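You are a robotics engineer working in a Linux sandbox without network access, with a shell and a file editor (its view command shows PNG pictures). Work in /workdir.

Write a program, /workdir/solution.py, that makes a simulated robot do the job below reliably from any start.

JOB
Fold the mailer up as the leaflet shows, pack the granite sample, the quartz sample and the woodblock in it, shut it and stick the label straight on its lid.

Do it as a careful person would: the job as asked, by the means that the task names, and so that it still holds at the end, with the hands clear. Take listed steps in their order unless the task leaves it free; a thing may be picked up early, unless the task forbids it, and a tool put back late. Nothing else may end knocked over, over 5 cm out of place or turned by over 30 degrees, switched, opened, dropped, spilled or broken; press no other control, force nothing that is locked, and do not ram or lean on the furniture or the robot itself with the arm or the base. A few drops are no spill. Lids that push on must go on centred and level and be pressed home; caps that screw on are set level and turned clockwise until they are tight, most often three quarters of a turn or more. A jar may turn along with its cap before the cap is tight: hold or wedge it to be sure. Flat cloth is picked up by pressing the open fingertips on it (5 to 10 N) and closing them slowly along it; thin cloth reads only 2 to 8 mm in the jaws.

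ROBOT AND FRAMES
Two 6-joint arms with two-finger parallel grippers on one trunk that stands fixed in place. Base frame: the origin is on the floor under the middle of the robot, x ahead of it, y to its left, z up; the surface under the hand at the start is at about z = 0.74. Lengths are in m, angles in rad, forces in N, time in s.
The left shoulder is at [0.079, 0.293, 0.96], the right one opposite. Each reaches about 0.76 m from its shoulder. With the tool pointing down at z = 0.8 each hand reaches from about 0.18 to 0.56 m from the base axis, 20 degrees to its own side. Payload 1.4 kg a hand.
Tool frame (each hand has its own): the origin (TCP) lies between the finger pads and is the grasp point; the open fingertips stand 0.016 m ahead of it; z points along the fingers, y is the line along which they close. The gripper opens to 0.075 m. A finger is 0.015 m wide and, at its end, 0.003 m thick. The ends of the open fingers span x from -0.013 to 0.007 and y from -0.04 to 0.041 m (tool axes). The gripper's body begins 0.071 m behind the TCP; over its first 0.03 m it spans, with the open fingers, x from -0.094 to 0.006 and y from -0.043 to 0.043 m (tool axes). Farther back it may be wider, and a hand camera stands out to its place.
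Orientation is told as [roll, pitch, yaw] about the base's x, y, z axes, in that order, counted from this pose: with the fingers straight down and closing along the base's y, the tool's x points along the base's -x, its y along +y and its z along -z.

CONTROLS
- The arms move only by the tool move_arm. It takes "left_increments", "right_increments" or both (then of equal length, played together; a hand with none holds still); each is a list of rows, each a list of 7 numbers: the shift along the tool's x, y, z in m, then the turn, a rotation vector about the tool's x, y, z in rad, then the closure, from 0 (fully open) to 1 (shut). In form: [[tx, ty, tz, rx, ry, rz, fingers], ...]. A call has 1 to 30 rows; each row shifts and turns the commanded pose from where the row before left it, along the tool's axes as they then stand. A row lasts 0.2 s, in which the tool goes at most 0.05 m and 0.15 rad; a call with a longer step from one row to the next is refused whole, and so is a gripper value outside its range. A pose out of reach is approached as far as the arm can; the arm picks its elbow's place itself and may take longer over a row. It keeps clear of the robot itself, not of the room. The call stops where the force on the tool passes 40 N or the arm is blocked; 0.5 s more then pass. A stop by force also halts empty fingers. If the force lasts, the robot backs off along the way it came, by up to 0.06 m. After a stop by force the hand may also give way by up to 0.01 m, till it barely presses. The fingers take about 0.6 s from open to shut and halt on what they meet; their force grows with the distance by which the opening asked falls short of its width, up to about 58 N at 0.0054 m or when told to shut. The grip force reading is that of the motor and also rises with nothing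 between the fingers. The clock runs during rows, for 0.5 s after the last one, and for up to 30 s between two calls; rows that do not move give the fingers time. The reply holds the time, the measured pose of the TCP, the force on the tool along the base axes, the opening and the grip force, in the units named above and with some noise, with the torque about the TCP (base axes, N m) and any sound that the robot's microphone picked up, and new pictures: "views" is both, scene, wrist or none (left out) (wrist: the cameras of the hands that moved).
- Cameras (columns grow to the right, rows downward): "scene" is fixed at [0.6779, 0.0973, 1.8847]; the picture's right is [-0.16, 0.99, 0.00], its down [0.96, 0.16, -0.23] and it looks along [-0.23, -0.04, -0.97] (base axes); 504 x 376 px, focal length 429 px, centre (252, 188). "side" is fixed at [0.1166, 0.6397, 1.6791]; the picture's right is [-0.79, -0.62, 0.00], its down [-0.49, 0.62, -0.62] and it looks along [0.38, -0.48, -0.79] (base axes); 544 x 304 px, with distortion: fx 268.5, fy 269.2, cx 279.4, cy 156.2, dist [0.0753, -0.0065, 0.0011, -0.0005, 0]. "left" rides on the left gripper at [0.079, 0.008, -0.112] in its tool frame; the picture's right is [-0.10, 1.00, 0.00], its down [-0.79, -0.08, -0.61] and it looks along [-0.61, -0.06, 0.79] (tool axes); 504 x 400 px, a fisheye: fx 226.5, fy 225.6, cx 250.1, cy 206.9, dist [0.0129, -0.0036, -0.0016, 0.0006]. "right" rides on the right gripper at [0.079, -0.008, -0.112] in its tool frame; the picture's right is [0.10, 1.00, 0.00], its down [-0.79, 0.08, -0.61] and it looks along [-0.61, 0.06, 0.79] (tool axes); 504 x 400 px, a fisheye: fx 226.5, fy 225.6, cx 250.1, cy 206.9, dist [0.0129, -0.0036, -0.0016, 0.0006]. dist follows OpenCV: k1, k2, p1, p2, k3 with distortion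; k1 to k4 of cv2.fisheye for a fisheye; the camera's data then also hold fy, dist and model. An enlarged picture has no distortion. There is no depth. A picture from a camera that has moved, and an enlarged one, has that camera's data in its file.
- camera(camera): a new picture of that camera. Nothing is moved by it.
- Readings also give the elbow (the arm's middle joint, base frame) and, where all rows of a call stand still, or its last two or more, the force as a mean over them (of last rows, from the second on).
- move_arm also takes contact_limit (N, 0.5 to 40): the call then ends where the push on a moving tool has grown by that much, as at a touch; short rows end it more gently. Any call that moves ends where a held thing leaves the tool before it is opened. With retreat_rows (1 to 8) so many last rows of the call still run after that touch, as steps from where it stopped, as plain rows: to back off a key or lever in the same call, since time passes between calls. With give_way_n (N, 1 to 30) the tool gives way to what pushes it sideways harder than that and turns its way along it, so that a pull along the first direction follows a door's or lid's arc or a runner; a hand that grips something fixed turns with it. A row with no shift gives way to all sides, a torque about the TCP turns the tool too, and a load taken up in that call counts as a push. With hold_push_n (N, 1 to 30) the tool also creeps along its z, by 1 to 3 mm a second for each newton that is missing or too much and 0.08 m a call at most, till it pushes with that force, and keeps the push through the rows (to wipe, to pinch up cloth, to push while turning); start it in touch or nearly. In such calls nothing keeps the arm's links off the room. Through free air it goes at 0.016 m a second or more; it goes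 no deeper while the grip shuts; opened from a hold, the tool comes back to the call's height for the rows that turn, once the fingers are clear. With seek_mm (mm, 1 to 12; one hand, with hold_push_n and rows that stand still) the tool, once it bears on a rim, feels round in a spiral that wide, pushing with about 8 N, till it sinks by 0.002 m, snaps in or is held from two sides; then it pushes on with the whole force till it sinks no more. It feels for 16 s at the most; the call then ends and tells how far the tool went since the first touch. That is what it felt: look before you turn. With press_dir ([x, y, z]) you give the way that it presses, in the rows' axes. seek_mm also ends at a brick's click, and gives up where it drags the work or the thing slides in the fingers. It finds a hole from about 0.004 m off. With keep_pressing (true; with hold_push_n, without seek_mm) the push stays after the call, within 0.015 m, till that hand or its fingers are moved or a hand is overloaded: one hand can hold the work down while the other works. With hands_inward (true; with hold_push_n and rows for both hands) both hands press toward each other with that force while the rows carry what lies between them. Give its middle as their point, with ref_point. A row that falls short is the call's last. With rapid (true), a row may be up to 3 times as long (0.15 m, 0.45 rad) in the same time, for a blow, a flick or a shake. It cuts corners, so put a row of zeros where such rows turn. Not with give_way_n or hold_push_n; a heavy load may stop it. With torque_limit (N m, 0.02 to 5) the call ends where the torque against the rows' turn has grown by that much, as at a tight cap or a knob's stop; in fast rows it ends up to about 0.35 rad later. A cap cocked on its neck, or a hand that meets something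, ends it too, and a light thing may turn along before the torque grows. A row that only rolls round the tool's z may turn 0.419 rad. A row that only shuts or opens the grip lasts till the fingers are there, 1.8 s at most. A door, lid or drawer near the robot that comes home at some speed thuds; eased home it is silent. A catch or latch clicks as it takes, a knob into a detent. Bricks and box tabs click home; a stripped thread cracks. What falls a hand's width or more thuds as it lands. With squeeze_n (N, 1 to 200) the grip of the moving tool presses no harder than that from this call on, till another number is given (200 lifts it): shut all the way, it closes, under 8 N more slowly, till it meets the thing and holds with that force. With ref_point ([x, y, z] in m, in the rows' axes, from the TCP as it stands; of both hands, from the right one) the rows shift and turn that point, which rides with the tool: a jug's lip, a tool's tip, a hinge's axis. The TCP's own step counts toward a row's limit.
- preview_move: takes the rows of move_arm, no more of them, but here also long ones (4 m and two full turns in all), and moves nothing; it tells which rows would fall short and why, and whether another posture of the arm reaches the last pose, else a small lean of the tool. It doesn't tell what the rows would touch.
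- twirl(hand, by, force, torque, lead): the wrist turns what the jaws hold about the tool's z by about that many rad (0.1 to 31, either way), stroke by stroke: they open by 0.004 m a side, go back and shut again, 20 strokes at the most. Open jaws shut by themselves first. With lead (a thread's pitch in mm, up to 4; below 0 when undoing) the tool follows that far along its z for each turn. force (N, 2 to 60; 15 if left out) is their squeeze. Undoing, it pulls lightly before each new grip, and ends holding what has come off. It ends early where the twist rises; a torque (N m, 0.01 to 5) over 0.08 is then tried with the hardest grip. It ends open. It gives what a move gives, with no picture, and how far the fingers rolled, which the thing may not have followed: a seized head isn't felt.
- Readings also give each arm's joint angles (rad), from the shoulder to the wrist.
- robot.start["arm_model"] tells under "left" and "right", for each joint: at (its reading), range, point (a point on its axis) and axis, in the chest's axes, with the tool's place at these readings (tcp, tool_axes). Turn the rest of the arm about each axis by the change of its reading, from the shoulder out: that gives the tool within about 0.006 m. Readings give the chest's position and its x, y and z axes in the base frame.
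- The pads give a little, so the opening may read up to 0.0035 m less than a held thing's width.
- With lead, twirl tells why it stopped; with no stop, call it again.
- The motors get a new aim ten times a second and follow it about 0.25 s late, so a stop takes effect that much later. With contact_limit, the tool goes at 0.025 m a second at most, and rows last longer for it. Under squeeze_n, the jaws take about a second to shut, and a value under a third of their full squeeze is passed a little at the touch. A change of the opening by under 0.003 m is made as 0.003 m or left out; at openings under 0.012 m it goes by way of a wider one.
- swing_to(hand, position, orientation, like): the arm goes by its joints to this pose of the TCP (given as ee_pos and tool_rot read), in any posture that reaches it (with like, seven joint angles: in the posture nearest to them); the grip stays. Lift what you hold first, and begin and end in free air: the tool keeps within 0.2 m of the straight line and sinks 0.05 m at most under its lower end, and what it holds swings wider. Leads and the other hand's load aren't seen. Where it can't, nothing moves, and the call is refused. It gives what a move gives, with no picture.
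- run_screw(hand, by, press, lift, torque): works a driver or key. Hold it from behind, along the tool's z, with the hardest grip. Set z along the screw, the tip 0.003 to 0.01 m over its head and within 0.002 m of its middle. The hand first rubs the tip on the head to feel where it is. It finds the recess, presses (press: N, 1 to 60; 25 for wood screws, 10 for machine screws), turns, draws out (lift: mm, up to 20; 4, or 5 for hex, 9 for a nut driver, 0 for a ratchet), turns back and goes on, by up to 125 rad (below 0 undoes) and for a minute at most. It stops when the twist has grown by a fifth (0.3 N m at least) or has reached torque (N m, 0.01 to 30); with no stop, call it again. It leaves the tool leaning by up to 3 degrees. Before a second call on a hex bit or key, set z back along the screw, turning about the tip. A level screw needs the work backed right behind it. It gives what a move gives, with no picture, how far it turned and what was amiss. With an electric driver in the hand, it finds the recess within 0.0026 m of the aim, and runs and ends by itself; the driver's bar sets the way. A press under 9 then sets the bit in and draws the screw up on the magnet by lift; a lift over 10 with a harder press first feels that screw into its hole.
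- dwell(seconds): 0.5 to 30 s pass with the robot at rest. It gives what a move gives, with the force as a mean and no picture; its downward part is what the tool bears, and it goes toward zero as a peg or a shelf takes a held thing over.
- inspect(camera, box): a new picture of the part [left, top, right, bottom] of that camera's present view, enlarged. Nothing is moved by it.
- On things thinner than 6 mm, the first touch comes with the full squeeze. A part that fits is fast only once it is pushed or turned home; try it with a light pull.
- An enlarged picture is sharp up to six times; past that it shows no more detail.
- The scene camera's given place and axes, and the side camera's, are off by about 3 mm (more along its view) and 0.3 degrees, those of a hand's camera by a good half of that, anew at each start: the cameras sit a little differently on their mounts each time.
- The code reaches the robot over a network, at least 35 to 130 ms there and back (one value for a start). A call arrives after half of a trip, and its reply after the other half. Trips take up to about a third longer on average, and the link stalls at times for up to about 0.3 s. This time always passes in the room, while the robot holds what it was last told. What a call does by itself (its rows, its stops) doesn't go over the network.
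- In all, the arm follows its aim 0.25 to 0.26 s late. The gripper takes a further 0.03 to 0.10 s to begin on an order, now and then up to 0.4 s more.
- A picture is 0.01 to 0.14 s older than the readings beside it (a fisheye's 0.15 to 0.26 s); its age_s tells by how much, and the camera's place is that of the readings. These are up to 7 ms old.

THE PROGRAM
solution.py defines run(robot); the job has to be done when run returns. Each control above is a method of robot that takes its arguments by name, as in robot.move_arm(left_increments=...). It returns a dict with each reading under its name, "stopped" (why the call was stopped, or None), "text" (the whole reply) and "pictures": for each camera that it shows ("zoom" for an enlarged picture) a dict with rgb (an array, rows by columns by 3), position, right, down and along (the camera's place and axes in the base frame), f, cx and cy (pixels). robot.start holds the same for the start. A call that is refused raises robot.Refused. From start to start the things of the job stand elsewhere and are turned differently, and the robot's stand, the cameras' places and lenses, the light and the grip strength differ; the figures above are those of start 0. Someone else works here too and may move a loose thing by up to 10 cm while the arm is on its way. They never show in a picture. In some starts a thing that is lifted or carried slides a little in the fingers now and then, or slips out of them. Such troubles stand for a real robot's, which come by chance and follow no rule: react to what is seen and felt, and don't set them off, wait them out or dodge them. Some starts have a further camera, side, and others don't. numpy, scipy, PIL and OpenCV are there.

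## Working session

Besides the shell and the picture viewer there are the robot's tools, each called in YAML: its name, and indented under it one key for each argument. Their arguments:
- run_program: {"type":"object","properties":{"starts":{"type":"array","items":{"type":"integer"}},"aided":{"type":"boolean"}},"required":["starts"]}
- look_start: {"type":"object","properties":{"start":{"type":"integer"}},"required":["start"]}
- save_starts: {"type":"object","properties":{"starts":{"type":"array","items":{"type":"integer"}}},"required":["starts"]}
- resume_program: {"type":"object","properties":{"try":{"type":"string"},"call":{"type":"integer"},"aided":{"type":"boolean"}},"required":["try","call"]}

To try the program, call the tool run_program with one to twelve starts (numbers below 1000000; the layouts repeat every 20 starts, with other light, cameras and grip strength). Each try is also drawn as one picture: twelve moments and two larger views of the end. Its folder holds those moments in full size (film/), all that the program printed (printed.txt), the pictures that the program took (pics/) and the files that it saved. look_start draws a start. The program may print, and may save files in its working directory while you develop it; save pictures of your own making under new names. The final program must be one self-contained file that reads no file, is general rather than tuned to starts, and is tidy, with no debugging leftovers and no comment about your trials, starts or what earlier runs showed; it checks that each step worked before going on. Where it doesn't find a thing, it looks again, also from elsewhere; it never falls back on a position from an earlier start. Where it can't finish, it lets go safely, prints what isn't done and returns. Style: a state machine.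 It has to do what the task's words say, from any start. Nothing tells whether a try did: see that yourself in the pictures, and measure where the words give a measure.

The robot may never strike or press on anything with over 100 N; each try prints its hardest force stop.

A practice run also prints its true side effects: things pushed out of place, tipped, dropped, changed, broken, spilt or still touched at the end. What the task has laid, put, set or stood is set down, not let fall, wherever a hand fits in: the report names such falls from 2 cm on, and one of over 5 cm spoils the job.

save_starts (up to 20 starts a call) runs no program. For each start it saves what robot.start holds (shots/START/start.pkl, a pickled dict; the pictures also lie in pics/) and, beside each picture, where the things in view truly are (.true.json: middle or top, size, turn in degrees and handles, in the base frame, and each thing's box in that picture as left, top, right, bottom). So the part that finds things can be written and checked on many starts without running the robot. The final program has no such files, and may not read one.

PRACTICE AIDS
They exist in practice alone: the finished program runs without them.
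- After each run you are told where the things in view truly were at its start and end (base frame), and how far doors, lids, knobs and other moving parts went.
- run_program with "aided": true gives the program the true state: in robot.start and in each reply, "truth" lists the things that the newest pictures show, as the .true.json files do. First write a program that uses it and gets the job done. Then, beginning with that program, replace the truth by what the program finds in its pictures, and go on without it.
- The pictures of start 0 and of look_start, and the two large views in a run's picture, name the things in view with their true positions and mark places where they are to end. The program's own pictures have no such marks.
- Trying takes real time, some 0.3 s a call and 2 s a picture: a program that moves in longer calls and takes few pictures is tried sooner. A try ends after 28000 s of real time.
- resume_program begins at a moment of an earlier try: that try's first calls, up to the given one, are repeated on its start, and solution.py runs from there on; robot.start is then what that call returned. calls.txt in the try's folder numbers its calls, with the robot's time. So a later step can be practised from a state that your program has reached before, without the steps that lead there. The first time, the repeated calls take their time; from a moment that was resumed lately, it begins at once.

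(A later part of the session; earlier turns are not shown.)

```bash
cd /workdir; cat src/g_work.py src/g_x_arrange.py
```

```text
BERTHS = (-52, 0, 52)
OTHER = {"left": "right", "right": "left"}
SHOULDER = {hand: np.array([0.06, 0.3 * s, 0.96]) for hand, s in SIDE.items()}


class Flap:
    """A panel that turns about its crease, from `out` toward `up`; all in the mailer's frame (mm, degrees, N)."""

    def __init__(self, crease, out, length, up=(0, 0, 1)):
        self.crease, self.out, self.up = np.array(crease, float), np.array(out, float), np.array(up, float)
        self.length = length

    def along(self, angle):
        c, s = cos_sin(angle)
        return self.out * c + self.up * s

    def at(self, angle, radius, behind=0.0):
        return self.crease + self.along(angle) * radius - self.along(angle + 90) * behind

    def push(self, angle, inward, onward):
        return self.along(angle + 90) * onward - self.along(angle) * inward


def hand_up(pose):
    """The way from the fingertips to the wrist in the mailer's frame."""
    return -(rot(EZ, math.pi / 2) @ tool(*pose))[:, 2]


def blend(x, marks, values):
    return np.array([np.interp(x, marks, column) for column in zip(*values)])


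def sweep(first, last, step):
    return np.linspace(first, last, math.ceil(abs(last - first) / step) + 1)


def land(u, v, z=CARD, push=4.0, over=110.0, **aim):
    """The way down onto a level surface, ending with a push on it."""
    return [dict(at=(u, v, over), push=(0, 0, 0), **aim), dict(at=(u, v, z + 14)), dict(at=(u, v, z - 1), pace=4),
            dict(push=(0, 0, -push))]


class Bench:
    """Moves and looks in the mailer's own frame.

    Ways are written for the right hand as the one that acts and the left as its helper, in mm, degrees and N,
    with the tool as (heading, tilt, lean) and a heading of 0 toward the lid. For the left hand they are mirrored."""

    def __init__(self, robot):
        self.rig = Rig(robot)
        self.arms = self.rig.arms
        self.mailer = None
        self.hand = "right"
        self.blocks, self.berths = [], list(BERTHS)

    def to_base(self, point):
        flip, out = np.array([-SIDE[self.hand], 1, 1]), dict(point)
        if "at" in point:
            out["at"] = self.mailer.at(*flip * point["at"])
        if "push" in point:
            out["push"] = self.mailer.R @ (flip * point["push"])
        if "tool" in point:
            R = point["tool"] if np.ndim(point["tool"]) == 2 else tool(*point["tool"])
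            mirror = np.diag([1, flip[0], 1])
            out["tool"] = self.mailer.R @ rot(EZ, math.pi / 2) @ mirror @ R @ mirror
        for key, factor in (("pad", int(flip[0])), ("gap", MM), ("pace", MM)):
            if key in point:
                out[key] = point[key] * factor
        return out

    def ways(self, act, helper):
        return {hand: [self.to_base(p) for p in way]
                for hand, way in ((self.hand, act), (OTHER[self.hand], helper)) if way}

    def work(self, act=(), helper=(), rest=0, **options):
        self.rig.go(self.ways(act, helper), rest, **options)

    def place_of(self, hand):
        """Where a hand's fingertips are, as the ways name places."""
        return (self.arms[hand].tip - self.mailer.p) @ self.mailer.R / MM * (-SIDE[self.hand], 1, 1)

    def aim_of(self, hand):
        return (self.arms[hand].aim["at"] - self.mailer.p) @ self.mailer.R / MM * (-SIDE[self.hand], 1, 1)

    def lift_off(self, hand, height=110.0):
        """The way straight up from wherever the hand is."""
        u, v, z = self.aim_of(hand)
        return [dict(push=(0, 0, 0)), dict(at=(u, v, max(z, height)))]

    def press_on(self, hand, spot, push, pose):
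        """Sets a hand's shut fingertips down on a narrow spot; what it misses from just above is made up for."""
        role, spot = "act" if hand == self.hand else "helper", np.array(spot, float)
        over = dict(at=(*spot[:2], max(self.aim_of(hand)[2], spot[2] + 15)), tool=pose, gap=0, pad=0, push=(0, 0, 0))
        self.work(**{role: [over, dict(at=spot + (0, 0, 10), pace=15)]}, rest=2)
        spot -= (self.place_of(hand) - self.aim_of(hand)) * (1, 1, 0)
        self.work(**{role: [dict(at=spot - (0, 0, 1), pace=4), dict(push=(0, 0, -push), rows=3)]}, rest=2)

    def park(self, *hands):
        """Takes hands up and back to their own sides, out of the scene camera's way."""
        ways = {}
        for hand in hands:
            at = self.arms[hand].aim["at"]
            ways[hand] = [dict(push=NO_PUSH), dict(at=np.r_[at[:2], max(at[2], 0.88)], pace=0.04),
                          dict(at=np.array([0.21, 0.46 * SIDE[hand], 0.93]), tool=tool(40 * SIDE[hand]), pad=0, pace=0.04)]
        self.rig.go(ways)

    def observe(self, hand=None, expect=None, spread=8.0):
        """Finds the mailer anew in a picture, and the angles of the panels that `expect` has guesses for."""
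        view = self.rig.look(hand) if hand else self.rig.overview(self.mailer.at(0, 47, 0))
        expect = expect or {}
        doubt = np.diag([0.008, 0.008, 0.001, 0.003, 0.003, 0.04]) ** 2
        seen, _, agreeing = fit_mailer(view, self.mailer.folded(expect), doubt, dict.fromkeys(expect, spread))
        if agreeing >= 40:
            self.mailer = Mailer(seen.p, rot(EZ, seen.yaw), seen.angles)
        return agreeing


STRAIGHT = -math.pi / 2
RIM = RIM_PLACE[::7] * MM


def room_taken(marks, widths):
    """Points (m) all over the room that the hands take low beside the mailer, which is so wide (mm) at these v."""
    return np.array([(u, v) for v in sweep(marks[0], marks[-1], 10)
                     for u in np.linspace(-1, 1, 17) * np.interp(v, marks, widths)]) * MM


ROOM_TO_BEND = room_taken((-140, -50, -40, 75, 80, 160), (215, 205, 283, 307, 212, 219))
ROOM_TO_FOLD = room_taken((-140, -50, -40, 20, 30, 140), (145, 145, 235, 235, 150, 150))
ROOM_TO_PRY = room_taken((-30, 30), (262, 262))


def laid_out(points, mailer):
    return mailer.p[:2] + points @ mailer.R[:2, :2].T


def hub_of(mailer):
    """The pose of the flat blank's middle."""
    return np.r_[mailer.at(0, 47, 0)[:2], mailer.yaw]


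def around_hub(hub, angles=None):
    return Mailer.lying(*(hub[:2] - rot(EZ, hub[2])[:2, 1] * 47 * MM), hub[2], angles)


class Arranging(Bench):
    """The states that find everything and bring the blank to where it can be folded. Each returns the next one's name."""

    def survey(self):
        self.mailer = search_blank(self.look_over()[0])
        if self.mailer is None:
            raise Trouble("the blank is not to be seen")
        return "calibrate"

    def calibrate(self):
        scene, shots = self.look_over(self.mailer.at(0, 47, 0), 0.33)[1], []
        for hand, s in SIDE.items():
            x, y, _ = self.mailer.at(0, 47, 0) - SHOULDER[hand]
            bearing = np.clip(-s * math.degrees(math.atan2(y, x)), 0, 42)
            for swing, heading, tilt, lean, far, z in (
                    (-10, -40, 10, 0, 0.32, 0.84), (0, -15, 30, -20, 0.46, 0.81), (5, 15, 10, 18, 0.38, 0.80),
                    (-10, 60, 30, 0, 0.41, 0.81), (16, 60, 8, -15, 0.35, 0.80), (0, 10, 20, 0, 0.33, 0.84)):
                out = np.array(cos_sin(-s * (bearing + swing))) * min(far, math.hypot(x, y) + 0.04)
                pose = tool(-s * (bearing + swing + heading), tilt, -s * lean)
                self.rig.go({hand: [dict(at=np.r_[SHOULDER[hand][:2] + out, z], tool=pose, gap=0.0)]}, rest=2)
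                shots.append((hand, *self.rig.snap(hand)))
            self.park(hand)
        self.mailer, used = self.rig.calibrate(shots, scene, self.mailer)
        if used < 3:
            raise Trouble("the hand cameras do not find the blank")
        self.edge = near_edge(self.rig.place_scene(self.rig.scene))
        return "plan"

    def look_over(self, around=None, half=0.3):
        """The scene with both arms swung aside, and an enlarged part of it if a place is given."""
        self.park(*SIDE)
        self.rig.go({hand: [dict(at=np.array([0.12, 0.52 * s, 0.93]), tool=tool(72 * s))] for hand, s in SIDE.items()}, rest=1)
        views = [self.rig.overview()] + ([] if around is None else [self.rig.overview(around, half)])
        self.park(*SIDE)
        return views

    def take_stock(self):
        """Finds the feeder, the samples that are still outside, and the free part of the table."""
        view = self.look_over()[0]
        label = search_label(view)
        if label is None:
            raise Trouble("the label is not to be seen")
        self.label = fit_label(view, label)[0]
        self.feeder = feeder_boxes(self.label)
        evidence = strangeness(view, self.mailer, self.feeder)
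        self.blocks = search_blocks(view, evidence, self.edge, len(self.berths))
        if len(self.blocks) < len(self.berths):
            raise Trouble("a sample is not to be seen")
        taken = bulky(table_map(view, evidence, LOW, HIGH, CELL))
        taken[:round((self.edge + 0.05 - LOW[0]) / CELL)] = False
        taken[:round((0.1 - LOW[0]) / CELL)] = True
        self.taken = taken
        self.ground = Ground(taken, [box.corners for box in self.feeder])

    def best_place(self, points, xs, ys, turns=(0,)):
        """The mailer's pose nearest to the handiest one at which these points stay clear of everything fixed."""
        def cost(x, y, turn):
            room = self.ground.room(laid_out(points, Mailer.lying(x, y, STRAIGHT + turn))).min()
            return 30 * max(0.02 - room, 0) + abs(y - 0.05) + 2 * abs(x - xs[0]) + 0.5 * abs(turn)

        x, y, turn = min(itertools.product(xs, ys, turns), key=lambda pose: cost(*pose))
        return Mailer.lying(x, y, STRAIGHT + turn)

    def route(self, goal):
        """The poses, one for each stroke, by which the blank gets to the goal clear of everything fixed."""
        start, end, options = hub_of(self.mailer), hub_of(goal), []
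        for turn in wrap(end[2] - start[2]) + np.array([0, -2, 2]) * math.pi:
            if abs(turn) < 4.2:
                last = np.r_[end[:2], start[2] + turn]
                options += [[start, last]] + [
                    [start, *(np.array([x, y, start[2] + share * turn]) for share in shares), last]
                    for x in np.arange(self.edge + 0.14, 0.51, 0.02) for y in np.arange(-0.1, 0.26, 0.02)
                    for shares in ((0,), (0.5,), (1,), (0, 1))]

        def strokes(legs):
            return np.concatenate([legs[:1]] + [np.linspace(a, b, 1 + math.ceil(max(
                abs(b[2] - a[2]) / 0.7, np.linalg.norm(b[:2] - a[:2]) / 0.15, 0.1)))[1:] for a, b in zip(legs, legs[1:])])

        def cost(hubs):
            fine = np.linspace(hubs[:-1], hubs[1:], 6)[1:].reshape(-1, 3)
            spots = (fine[:, 0] + 1j * fine[:, 1])[:, None] + np.exp(1j * fine[:, 2:]) * ((RIM - (0, 47 * MM)) @ (1, 1j))
            room = self.ground.room(np.stack([spots.real, spots.imag], -1)).min(1)
            overhang = np.maximum(self.edge - 0.05 - spots.real.min(1), 0)
            return (10 * np.maximum(0.02 - room, 0) + overhang).sum() + 0.1 * len(hubs) + np.abs(np.diff(hubs[:, :2], axis=0)).sum()

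        return [around_hub(hub) for hub in min(map(strokes, options), key=cost)[1:]]

    def plan(self):
        """Chooses where the front wall, the ears and sides, and all the rest are folded, and the way there."""
        self.take_stock()
        lanes = np.arange(0, 0.095, 0.01)
        self.last_place = self.best_place(np.r_[RIM, ROOM_TO_FOLD], [0.395], lanes)
        self.middle_place = self.best_place(np.r_[RIM, ROOM_TO_BEND], [0.395, 0.382, 0.37], np.arange(0, 0.165, 0.01), (0, -0.07, -0.14))
        if self.middle_place.p[1] <= lanes[-1] and abs(self.middle_place.yaw - STRAIGHT) < 0.01 and self.middle_place.p[0] > 0.38:
            self.last_place = self.middle_place
        edge_x = self.edge + 0.122 - np.clip(self.edge - 0.175, 0.016, 0.026)
        self.strokes = self.route(self.best_place(RIM, [edge_x], lanes))
        passed = [self.mailer, *self.strokes, self.middle_place, self.last_place]
        outlines = [laid_out(RIM, around_hub(hub_of(a) + t * np.r_[hub_of(b)[:2] - hub_of(a)[:2], wrap(b.yaw - a.yaw)]))
                    for a, b in zip(passed, passed[1:]) for t in np.linspace(0, 1, 7)]
        self.zone = Ground(np.zeros_like(self.taken), outlines + [laid_out(ROOM_TO_PRY, self.middle_place)])
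        return "clear"

    def clear(self):
        """Slides one sample out of the blank's and the hands' way."""
        in_way = [b for b in self.blocks if self.zone.room(Box(b, BLOCK).corners).min() < 0.006]
        _, block, goal = max((self.better_place(block, self.zone) for block in in_way), key=merit_of, default=(0, None, None))
        if goal is None:
            return "to_edge"
        self.drag(block, goal)
        self.take_stock()
        return "clear"

    def in_the_way(self, block, tray=None):
        """The table and all that stands on it, but for this block."""
        boxes = [Box((0.6, 0, 0), (0.9, 2, 0.1), TABLE - 0.115), *self.feeder] + [Box(b, BLOCK) for b in self.others(block)]
        if tray:
            boxes += [Box((*tray.p[:2], tray.yaw), (0.21, 0.124, 0.068)),
                      Box((*tray.at(0, 59, 0)[:2], tray.yaw), (0.296, 0.024, 0.176), TABLE + 0.062)]
        return boxes

    def others(self, block):
        return [b for b in self.blocks if np.linalg.norm(b[:2] - block[:2]) > 0.03]

    @staticmethod
    def hand_for(block):
        return "left" if block[1] > 0.05 else "right"

    def grasp_for(self, block, boxes):
        """The best way to take a block by its long sides: its merit, the heading and the tilt."""
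        arm, options = self.arms[self.hand_for(block)], []
        for heading in math.degrees(block[2]) + np.array([0, 180]):
            for tilt in (30, 37):
                aims = [dict(at=np.r_[block[:2], TABLE + z], tool=tool(heading, tilt), pad=0, gap=0.07) for z in (0.007, 0.05, 0.1)]
                options.append((min(0.02, *(arm.leeway(aim, boxes) for aim in aims)) - tilt * 1e-4, heading, tilt))
        return max(options)

    def better_place(self, block, zone=None):
        """Where a block can be slid to so that it is out of the zone and easy to take: merit, the block, the place."""
        panels = [p + RIM_PLACE[RIM_PANEL == n] @ R[:, :2].T * MM for n, (R, p) in enumerate(self.mailer.frames().values())]
        ground = Ground(self.taken, [box.corners for box in self.feeder] + [Box(b, BLOCK).corners for b in self.others(block)]
                        + [points for points in panels if points[:, 2].min() < TABLE + 0.03])
        rim, boxes = Box(block, BLOCK).corners[::2], self.in_the_way(block, self.last_place)
        rim = np.r_[rim, (rim + rim[[1, 3, 0, 2]]) / 2]
        best = (-np.inf, block, None)
        for bearing, far in itertools.product(range(0, 360, 15), np.arange(0.03, 0.25, 0.03)):
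            shift = np.array([*cos_sin(bearing), 0]) * far
            room = ground.room(rim + np.outer(np.linspace(0, 1, 9), shift)[:, None]).min(1)
            free = min(room[-1] - 0.012, (rim + shift)[:, 0].min() - self.edge - 0.012, room.min() - min(room[0] - 0.003, 0.008),
                       zone.room(rim + shift).min() - 0.018 if zone else 1)
            if free >= 0 and 0.2 < np.linalg.norm((block + shift - SHOULDER[self.hand_for(block)])[:2]) < 0.56:
                merit = max(self.grasp_for(block + shift, boxes)[0], -0.03) - 0.04 * far + 0.2 * min(room[-1], 0.04)
                best = max(best, (merit, block, block + shift), key=merit_of)
        return best

    def hover(self, hand, spot, height, pose, gap):
        arm = self.arms[hand]
        self.rig.go({hand: [dict(at=np.r_[arm.aim["at"][:2], max(arm.aim["at"][2], TABLE + 0.11)], push=NO_PUSH),
                            dict(at=np.r_[spot[:2], TABLE + 0.11], tool=pose, gap=gap, pad=0),
                            dict(at=np.r_[spot[:2], TABLE + height])]}, rest=2)

    def sight_block(self, hand, block):
        """The block as the hand's camera finds it from above."""
        view = self.rig.look(hand)
        seen, clearness = fit_box(view, strangeness(view, self.mailer, self.feeder), block, BLOCK)
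        if clearness < 0.5 or np.linalg.norm(seen[:2] - block[:2]) > 0.025:
            raise Trouble("the sample no longer lies where it was")
        return seen

    def drag(self, block, goal):
        """Slides a block with the fingertips pressed on its top."""
        hand, boxes = self.hand_for(block), self.in_the_way(block, self.mailer if self.mailer.angles["back"] > 45 else None)
        spots = [np.r_[p[:2], TABLE + z] for p in np.linspace(block, goal, 4) for z in (0.02, 0.1)]
        x, y, _ = (block + goal) / 2 - SHOULDER[hand]

        def merit(swing, tilt):
            pose = tool(math.degrees(math.atan2(y, x)) + swing, tilt)
            room = min(self.arms[hand].leeway(dict(at=at, tool=pose, pad=0, gap=0), boxes) for at in spots)
            return min(room, 0.02) - 1e-4 * tilt - 3e-5 * abs(swing)

        swing, tilt = max(itertools.product((0, -30, 30, -60, 60), (8, 18, 27, 35, 42)), key=lambda pose: merit(*pose))
        self.hover(hand, block, 0.05, tool(math.degrees(math.atan2(y, x)) + swing, tilt), 0.0)
        start = self.sight_block(hand, block)
        count = math.ceil(np.linalg.norm(goal[:2] - start[:2]) / 0.01)
        self.slide({hand: np.linspace(*(np.r_[p[:2], TABLE + BLOCK[2] + 0.002] for p in (start, goal)), count + 1)})

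    def slide(self, paths):
        """Sets fingertips down at the starts of their paths and draws them along; what they lag is made up for."""
        self.rig.go({hand: [dict(at=path[0] + 0.014 * EZ)] for hand, path in paths.items()}, rest=2)
        ways = {}
        for hand, path in paths.items():
            miss = (self.arms[hand].tip - self.arms[hand].aim["at"]) * (1, 1, 0)
            ways[hand] = [dict(at=path[0] - miss, pace=0.004), dict(push=-5 * EZ, rows=2)]
            for before, at in zip(path, path[1:]):
                step = at - before
                ways[hand].append(dict(at=at, push=2.5 * step / (np.linalg.norm(step) + 0.002) - 5 * EZ))
        self.rig.go(ways, rest=1)
        self.note("slid")
        for _ in range(3):
            short = {hand: (path[-1] - self.arms[hand].tip) * (1, 1, 0) for hand, path in paths.items()}
            if max(map(np.linalg.norm, short.values())) < 0.004:
                break
            self.rig.go({hand: [dict(at=self.arms[hand].aim["at"] + 1.3 * short[hand], rows=2)] for hand in paths}, rest=1)
            self.note("slid")
        self.rig.go({hand: [dict(at=np.r_[self.arms[hand].tip[:2], path[-1][2]], push=NO_PUSH, rows=2),
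                            dict(at=np.r_[self.arms[hand].tip[:2], TABLE + 0.1])] for hand, path in paths.items()}, rest=1)

    def stroke(self, goal):
        """Slides and turns the mailer to a pose close by, with a fingertip of each hand pressed on it."""
        start, turn = hub_of(self.mailer), wrap(goal.yaw - self.mailer.yaw)
        end = np.r_[hub_of(goal)[:2], start[2] + turn]
        count = math.ceil(max(abs(turn) / 0.06, np.linalg.norm(end[:2] - start[:2]) / 0.012, 3))
        poses = [around_hub(hub, self.mailer.angles) for hub in np.linspace(start, end, count + 1)]
        spots = [(70, 25)]
        if self.mailer.angles["right outer"] < 20:
            spots += [(140, 20), (70, 90), (65, 190), (0, 200)]
        if self.mailer.angles["front"] < 5:
            spots += [(75, -30), (70, -90), (0, -85)]
        paths = [np.array([pose.at(s * u, v, CARD + 1) for pose in poses]) for u, v in spots for s in (-1, 1)]

        def merit(left, right):
            reach = max(np.linalg.norm(path - SHOULDER[hand], axis=1).max() for hand, path in zip(SIDE, (left, right)))
            nearest = min(left[:, 0].min(), right[:, 0].min())
            return min((left - right)[:, 1].min() - 0.14, 0.62 - reach, 2 * (nearest - self.edge - 0.02), nearest - 0.21)

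        chosen = dict(zip(SIDE, max(itertools.product(paths, paths), key=lambda pair: merit(*pair))))
        ways = {}
        for hand, path in chosen.items():
            far = np.linalg.norm((path - SHOULDER[hand])[:, :2], axis=1).max()
            at = self.arms[hand].aim["at"]
            ways[hand] = [dict(at=np.r_[at[:2], max(at[2], TABLE + 0.1)]),
                          dict(at=np.r_[path[0][:2], max(at[2], TABLE + 0.1)], gap=0.0, pad=0,
                               tool=tool(-15 * SIDE[hand], np.interp(far, (0.36, 0.6), (5, 38))))]
        self.rig.go(ways)
        self.slide(chosen)
        self.mailer, self.hand = poses[-1], "right"
        self.observe("right")

    def place(self, goal):
        for _ in range(4):
            if abs(wrap(goal.yaw - self.mailer.yaw)) < 0.05 and np.linalg.norm(goal.p - self.mailer.p) < 0.008:
                return
            self.stroke(goal)
        if abs(wrap(goal.yaw - self.mailer.yaw)) > 0.12 or np.linalg.norm(goal.p - self.mailer.p) > 0.02:
            raise Trouble("the mailer does not slide to its place")

    def to_edge(self):
        for goal in self.strokes[:-1]:
            self.stroke(goal)
        self.place(self.strokes[-1])
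        return "front_wall"

    def to_middle(self):
        self.place(self.middle_place)
        return "ears"

    def to_last_place(self):
        self.place(self.last_place)
        return "back_wall"
```

```bash
cd /workdir; cat src/h_fold.py src/i_pack.py
```

```text
class Folding(Arranging):
    """The states that make a tray of the blank."""

    def hold(self, u, v, push, pose):
        """The helper presses the floor down with its shut fingertips."""
        z = CARD + 6 * cos_sin(pose[1])[1]
        self.work(helper=land(u, v, z, push, over=self.aim_of(OTHER[self.hand])[2], tool=pose, gap=0, pad=0))
        self.note("hold")

    def pry(self, flap, inward, onward, top, pose=None, spin=0.0):
        """Lifts a flat panel's edge by the friction of an open finger's pad, far enough for a crease to keep some.

        With `spin` the hand, held as `pose`, turns along by that share of the panel's angle."""
        reach, outside = flap.length, flap.at(0, flap.length + 11)
        way = [dict(at=(*outside[:2], 14)), dict(at=(*outside[:2], -1), pace=4), dict(push=(0, 0, -4), rows=2),
               dict(at=flap.at(0, reach + 5, 1.5), push=(0, 0, -2), rows=2),
               dict(at=flap.at(0, reach, 1.5), push=flap.push(0, 4, -2), rows=3),
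               dict(push=flap.push(0, inward, -2), rows=3)]
        for a in sweep(0, top, 3)[1:]:
            way.append(dict(at=flap.at(a, reach - 6 * spin * (a / top) ** 2) - (0, 0, 1.5),
                            push=flap.push(a, inward, onward * min(1, 0.3 + a / 13))))
            if spin:
                way[-1]["tool"] = rot(EX, -math.radians(spin * a)) @ tool(*pose)
        self.work(way, rest=2)
        self.note("pried")
        self.work([dict(push=(0, 0, 0), rows=2), dict(at=flap.at(top, reach + 14), rows=2)], rest=2)

    def fold_over(self, flap, angle, poses, depth, need, last, press=0.0):
        """Takes a free edge onto the pad of an open finger, `depth` above its tip, and lays the panel over to `last`.

        The hand goes from the first of its two poses to the second; `need` is the push that the crease takes."""
        reach, under = flap.length, hand_up(poses[0]) * depth
        edge, beside = flap.at(angle, reach), flap.at(0, reach + 9)
        gaps = self.arms[self.hand].aim["gap"] / MM, 26
        way = [dict(at=(*beside[:2], edge[2] + 12)), dict(at=(*beside[:2], edge[2] - under[2]), pace=6),
               dict(at=edge - under, tool=poses[0], push=flap.push(angle, 2, 0), pace=5), dict(rows=2)]
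        for a in sweep(angle, 50, 5)[1:]:
            load = need * min(1, (a - angle) / 15)
            way.append(dict(at=flap.at(a, reach) - under, push=flap.push(a, 2 + 0.6 * load, load),
                            tool=blend(a, (30, 90), poses), gap=np.interp(a, (20, 60), gaps)))
        self.work(way)
        self.note("caught")
        way = [dict(at=flap.at(a, reach - 11, 1.5), push=flap.push(a, 0, 1.2 * need), tool=blend(a, (30, 90), poses), gap=26)
               for a in sweep(60, last, 9)]
        self.work(way, rest=2)
        self.note("folded")
        if press:
            self.work([dict(push=flap.push(last, 0, press), rows=3)])
            self.rig.wait(15)
        way = [dict(at=flap.at(a, reach - 11, 1.5), push=(0, 0, 0), gap=np.interp(a, (80, 120), (45, 26)))
               for a in sweep(last, 70, 16)]
        self.work(way + [dict(at=(*flap.at(70, reach - 11)[:2], reach + 32))], rest=2)

    def front_wall(self):
        """The front wall, which stands out over the table's edge, is taken from below and bent well over."""
        self.hand = "right"
        lean = np.interp(self.mailer.at(40, -122, 0)[0], (0.175, 0.225), (8, 19))
        self.work([dict(at=(40, -105, 70), tool=(92, 2, 0), pad=1, gap=75)],
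                  [dict(at=(-70, 50, 100), tool=(-52, 28, -26), gap=0, pad=0)])
        self.work([dict(at=(40, -110, 22), tool=(92, 2, -lean))], [dict(at=(-3, 30, 60))], rest=2)
        self.observe(self.hand)
        self.hold(-3, 30, 19, (-52, 28, -26))
        self.fold_over(Flap((40, -59, 1.5), (0, -1, 0), 63), 0, [(92, 2, -lean), (90, 35, -18)],
                       min(16, 75 * cos_sin(lean)[1] - 3.5), 3.5, 148, 7.5)
        self.observe(self.hand, {"front": 88})
        self.work(helper=self.lift_off("left"))
        if self.mailer.angles["front"] < 70:
            raise Trouble("the front wall does not stand")
        return "to_middle"

    def ears(self):
        for self.hand in ("right", "left"):
            self.work([dict(at=(150, -70, 100), tool=(-30, 25, 10), gap=0, pad=0)],
                      [dict(at=(-60, 25, 110), tool=(-95, 38, 0), gap=0, pad=0)], rest=2)
            self.observe(self.hand, {"front": self.mailer.angles["front"]})
            self.hold(-60, 25, 18, (-95, 38, 0))
            self.front_ear()
            self.back_ear()
            if self.hand == "left":
                self.nudge_front()
            self.work(self.lift_off(self.hand), self.lift_off(OTHER[self.hand]))
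        return "sides"

    def sides(self):
        for self.hand in ("right", "left"):
            self.work([dict(at=(245, 0, 140), tool=(-18, 8, 8), pad=-1, gap=70)],
                      [dict(at=(-50, 8, 140), tool=(-35, 20, -8), gap=0, pad=0)])
            self.hold(-50, 8, 16, (-35, 20, -8))
            self.side()
            self.work(helper=self.lift_off(OTHER[self.hand], 140))
        return "to_last_place"

    def front_ear(self):
        """The shut fingertips swing the ear round, low down so that the soft wall is hardly pushed."""
        name, wall = self.hand + " front ear", Flap((99.8, -59, 1.5), (0, -1, 0), 63)
        angle = self.mailer.angles["front"]
        flap = Flap(wall.at(angle, 17), (1, 0, 0), 55, wall.along(angle + 90))

        def finger(a, behind=3.5):
            return dict(at=flap.at(a, 42, behind), tool=blend(a, (0, 156), [(-62, 30, 24), (58, 20, 24)]))

        first = finger(0, 16)
        way = [dict(first, at=first["at"] + (0, 0, 70)), first]
        self.work(way + [dict(finger(a), push=flap.push(a, 0, 1.3)) for a in sweep(0, 156, 12)], rest=3)
        self.note("ear folded")
        way = [dict(finger(a), push=(0, 0, 0)) for a in sweep(156, 65, 24)]
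        self.work(way + [dict(at=finger(65)["at"] + (10, 0, 75))], rest=2)
        self.observe(self.hand, {name: 82, "front": angle})

    def nudge_front(self):
        """Folding its ears leaves the front wall leaning out; it is held upright for a while."""
        self.work([dict(at=(60, -92, 95), tool=(35, 20, 0), gap=0, pad=0), dict(at=(60, -92, 45)),
                   dict(at=(60, -70, 45), push=(0, 1.2, 0), pace=4)], rest=2)
        self.note("nudged")
        self.rig.wait(10)
        self.work([dict(at=(60, -90, 45), push=(0, 0, 0), pace=4), dict(at=(60, -90, 90)), dict(at=(130, -70, 100))], rest=2)
        self.observe(self.hand, {"front": 86})

    def back_ear(self):
        name, flap = self.hand + " back ear", Flap((99.8, 85, 1.5), (1, 0, 0), 55.2)
        self.work([dict(at=(166, 85, 90), tool=(-15, 17, 8), pad=-1, gap=50), dict(at=(166, 85, 50))], rest=2)
        self.observe(self.hand)
        for inward in (4, 6):
            self.pry(flap, inward, 0.9, 42)
            self.observe(self.hand, {name: 16})
            if self.mailer.angles[name] > 7:
                break
        else:
            raise Trouble(f"the {name} does not come up")
        angle = self.mailer.angles[name]
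        self.fold_over(flap, angle, [(0, 27, 20), (0, 27, 8)], min(15, flap.at(angle, 55)[2] - 3), 0.9, 158)
        self.observe(self.hand, {name: 84})

    def side(self):
        outer, top, pose = self.hand + " outer", self.hand + " top", (-18, 8, 8)
        flap = Flap((103.3, 0, 1.5), (1, 0, 0), 131.2)
        self.work([dict(at=(245, 0, 50))], rest=2)
        self.observe(self.hand)
        for inward in (5, 6):
            self.pry(flap, inward, 0.75, 42, pose, 0.8)
            self.observe(self.hand, {outer: 4, top: 18})
            bend = self.mailer.angles[top] + self.mailer.angles[self.hand + " inner"]
            u, _, z = self.side_point(self.mailer.angles[outer], bend, 68) - flap.crease
            if z > 6:
                break
        else:
            raise Trouble(f"the {self.hand} side does not come up")
        self.fold_over(Flap(flap.crease, flap.out, math.hypot(u, z) - 1), math.degrees(math.atan2(z, u)),
                       [(0, 24, 25), (0, 24, 14)], min(15, z - 1.5), 0.7, 102 + bend / 2)
        self.observe(self.hand, {outer: 45, top: self.mailer.angles[top]})

    @staticmethod
    def side_point(outer, bend, radius, behind=0.0, v=0.0):
        """A place on a side's inner wall, for the outer wall's angle and the bend at its top."""
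        crease = Flap((103.3, v, 1.5), (1, 0, 0), 63).at(outer, 63)
        strip = Flap(crease, (1, 0, 0), 6.9).at(outer + min(bend, 90), 6.9)
        return Flap(strip, (1, 0, 0), 61.3).at(outer + bend, radius - 6.9, behind)

    def back_wall(self):
        self.hand = "right"
        wall = Flap((99.8, 59, 1.5), (0, 1, 0), 63)

        def grip(angle, force=0.0):
            tilt, splay = np.interp(angle, (0, 85), (14, 45)), np.interp(angle, (0, 25, 60, 90), (7, 12, 12, 2))
            lean = splay * cos_sin(angle)[0] / cos_sin(tilt)[0]
            pose = splay * cos_sin(angle)[1] - lean * cos_sin(tilt)[1], tilt, lean
            return dict(at=wall.at(angle, 45, -44) - 5 * hand_up(pose) + (0.75 * splay, 0, 0), tool=pose,
                        push=wall.push(angle + 44, 0, force))

        first = grip(0)
        self.work([dict(first, at=first["at"] + (0, -20, 70), gap=34, pad=0)],
                  [dict(at=(45, -15, 130), tool=(-10, 24, -26), gap=0, pad=0)], rest=2)
        self.observe(self.hand, {"right back ear": self.mailer.angles["right back ear"]})
        self.hold(45, -15, 20, (-10, 24, -26))
        self.work([dict(first, pace=12)])
        self.work([dict(gap=0, rows=5)], rest=2, squeeze_n=2)
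        self.note("gripped")
        force, marks = 6.5, (0, 30, 55, 75, 92, 92, 92)
        for begin, end in zip(marks, marks[1:]):
            way = [grip(a, force) for a in sweep(begin, end, 5)]
            self.work(way, [dict(push=(0, -0.7 * point["push"][1], -20)) for point in way], rest=1)
            self.note("cranked")
            lag = (way[-1]["at"] - self.place_of(self.hand)) @ wall.along(end + 134)
            if end > 90 and lag < 5:
                break
            force = min(force + 0.2 * lag, 12)
        else:
            raise Trouble("the back wall does not stand up")
        self.work([dict(push=(0, 0, -9), rows=4)], [dict(push=(0, 0, -20), rows=4)], rest=2)
        self.note("pressed")
        self.mailer = self.mailer.folded({"back": 90})
        self.work(helper=[dict(push=(0, 0, 0)), dict(at=(25, -28, 70)), dict(at=(-30, -50, 140))])
        self.note("held", ("right", "left", "side"))
        return "first_side"

    def roll(self):
        """Stands a side up and rolls its inner wall in, until the tabs sit in the floor's slots."""
        outer, top, v = self.hand + " outer", self.hand + " top", -12
        self.work([dict(at=(190, v, 150), tool=(14, 28, 0), pad=1, gap=24)], rest=2)
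        self.observe(self.hand, {outer: self.mailer.angles[outer]})
        first, bend = self.mailer.angles[outer], self.mailer.angles[top] + self.mailer.angles[self.hand + " inner"]
        beside = self.side_point(first, bend, 71, 0, v)[0] + 24
        way = [dict(at=(beside, v, 150)), dict(at=(beside, v, self.side_point(first, bend, 46)[2]))]
        way += [dict(at=self.side_point(a, bend, 52, 5, v), push=(-1, 0, 0), gap=np.interp(a, (55, 85), (24, 70)))
                for a in sweep(first, 90, 8)]
        self.work(way, rest=1)
        self.note("stood")

        def finger(b):
            at, (c, s) = self.side_point(90, b, np.interp(b, (85, 135), (49, 58)), 3, v), cos_sin(b)
            return dict(at=at, gap=min(75, np.interp(b, (125, 160), (125, 112)) - at[0]), push=(-1.6 * c, 0, -1.6 * s),
                        tool=(np.interp(b, (120, 160), (14, 0)), 28, np.interp(b, (50, 85, 115, 160), (0, -9, -9, 0))))

        self.work([finger(b) for b in sweep(bend, 172, 6)] + [dict(at=(98, v, 22), pad=0, gap=22, push=(0, 0, 0), rows=3)], rest=1)
        self.note("rolled")
        clicks = self.rig.clicks
        self.work([dict(at=(99, v, 20), gap=14, push=(0, 0, -3)), dict(rows=2), dict(at=(99, v, 17), gap=8.3, push=(0, 0, -6)),
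                   dict(at=(99, v, 14), rows=3), dict(at=(99, v, 11), push=(0, 0, -13), rows=3)], rest=2)
        self.note("pinched")
        u = self.place_of(self.hand)[0]
        self.work([dict(gap=12), dict(rows=2), dict(gap=30, push=(0, 0, 0), rows=2), dict(at=(u, -20, 88))])
        self.press_on(self.hand, (u - 2.5, -14, 70), 15, (12, 32, 0))
        self.note("seated")
        if self.rig.clicks == clicks:
            raise Trouble(f"the {self.hand} side's tabs do not click home")
        self.mailer = self.mailer.folded({outer: 90, top: 85, self.hand + " inner": 95})

    def first_side(self):
        self.hand = "left"
        self.roll()
        self.work([dict(push=(0, 0, -12))], [dict(push=(0, 0, 0), rows=2)])
        self.work(helper=[dict(gap=34, rows=3), dict(at=(-99.8, -30, 150))])
        self.note("released", ("right", "side"))
        return "second_side"

    def second_side(self):
        self.hand = "right"
        self.roll()
        self.work(self.lift_off("right"), self.lift_off("left"), rest=2)
        return "pack"


class Packing(Folding):
    """The states that put the samples into the tray."""

    def pick(self, hand, block):
        """Takes a block up from the table. Returns the hand's tilt and how high above the table its tips were."""
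        arm, boxes = self.arms[hand], self.in_the_way(block, self.mailer)
        self.hover(hand, block, 0.045, tool(*self.grasp_for(block, boxes)[1:]), OPEN)
        block = self.sight_block(hand, block)
        _, heading, tilt = self.grasp_for(block, boxes)
        miss = arm.tip - arm.aim["at"]
        self.rig.go({hand: [dict(at=np.r_[block[:2], TABLE + 0.04] - miss, tool=tool(heading, tilt)),
                            dict(at=np.r_[block[:2], TABLE + 0.008] - miss, pace=0.008), dict(rows=1),
                            dict(gap=0.03, rows=4)]}, rest=2, squeeze_n=200)
        self.note("gripped")
        if not 0.035 < arm.width < 0.044:
            raise Trouble("the sample is not in the jaws")
        return tilt, (arm.tip[2] - TABLE) / MM

    def stow(self, berth, tilt, height):
        """Sets the held block down on the tray's floor."""
        arm, lean = self.arms[self.hand], -7 * np.sign(berth)
        weight = (0, 0, 1.0)
        self.rig.go({self.hand: [dict(at=np.r_[arm.tip[:2], TABLE + 0.1], pace=0.02, push=EZ)]}, carrying=True)
        self.work([dict(at=(215, -20, 100), tool=(0, tilt, 0), push=weight, pace=22),
                   dict(at=(berth, -8, 100), tool=(0, tilt, lean), pace=22)], rest=2, carrying=True)
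        self.observe(self.hand)
        self.work([dict(at=(berth, 2, 45), pace=15)], rest=2, carrying=True)
        spot = np.array([berth, 2, CARD + height]) - (self.place_of(self.hand) - self.aim_of(self.hand)) * (1, 1, 0)
        self.work([dict(at=spot, pace=6), dict(push=(0, 0, -2), rows=2)], rest=1, carrying=True)
        self.note("set down")
        self.work([dict(gap=47, push=(0, 0, 0), rows=2), dict(rows=2), dict(at=(*spot[:2], 30), pace=10), dict(at=(berth, -10, 110)), dict(at=(190, -40, 130))])
        self.note("stowed")

    def pack(self):
        """Packs one sample, the one that is easiest to take."""
        self.take_stock()
        merits = [self.grasp_for(block, self.in_the_way(block, self.mailer))[0] for block in self.blocks]
        block = self.blocks[np.argmax(merits)]
        self.hand = self.hand_for(block)
        if max(merits) < 0.003:
            _, block, goal = max(map(self.better_place, self.blocks), key=merit_of)
            if goal is None:
                raise Trouble("there is no room to take a sample")
            self.drag(block, goal)
            return "pack"
        berth = self.berths[0 if self.hand == "left" else -1]
        self.stow(berth * -SIDE[self.hand], *self.pick(self.hand, block))
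        self.berths.remove(berth)
        return "pack" if self.berths else "wings"
```

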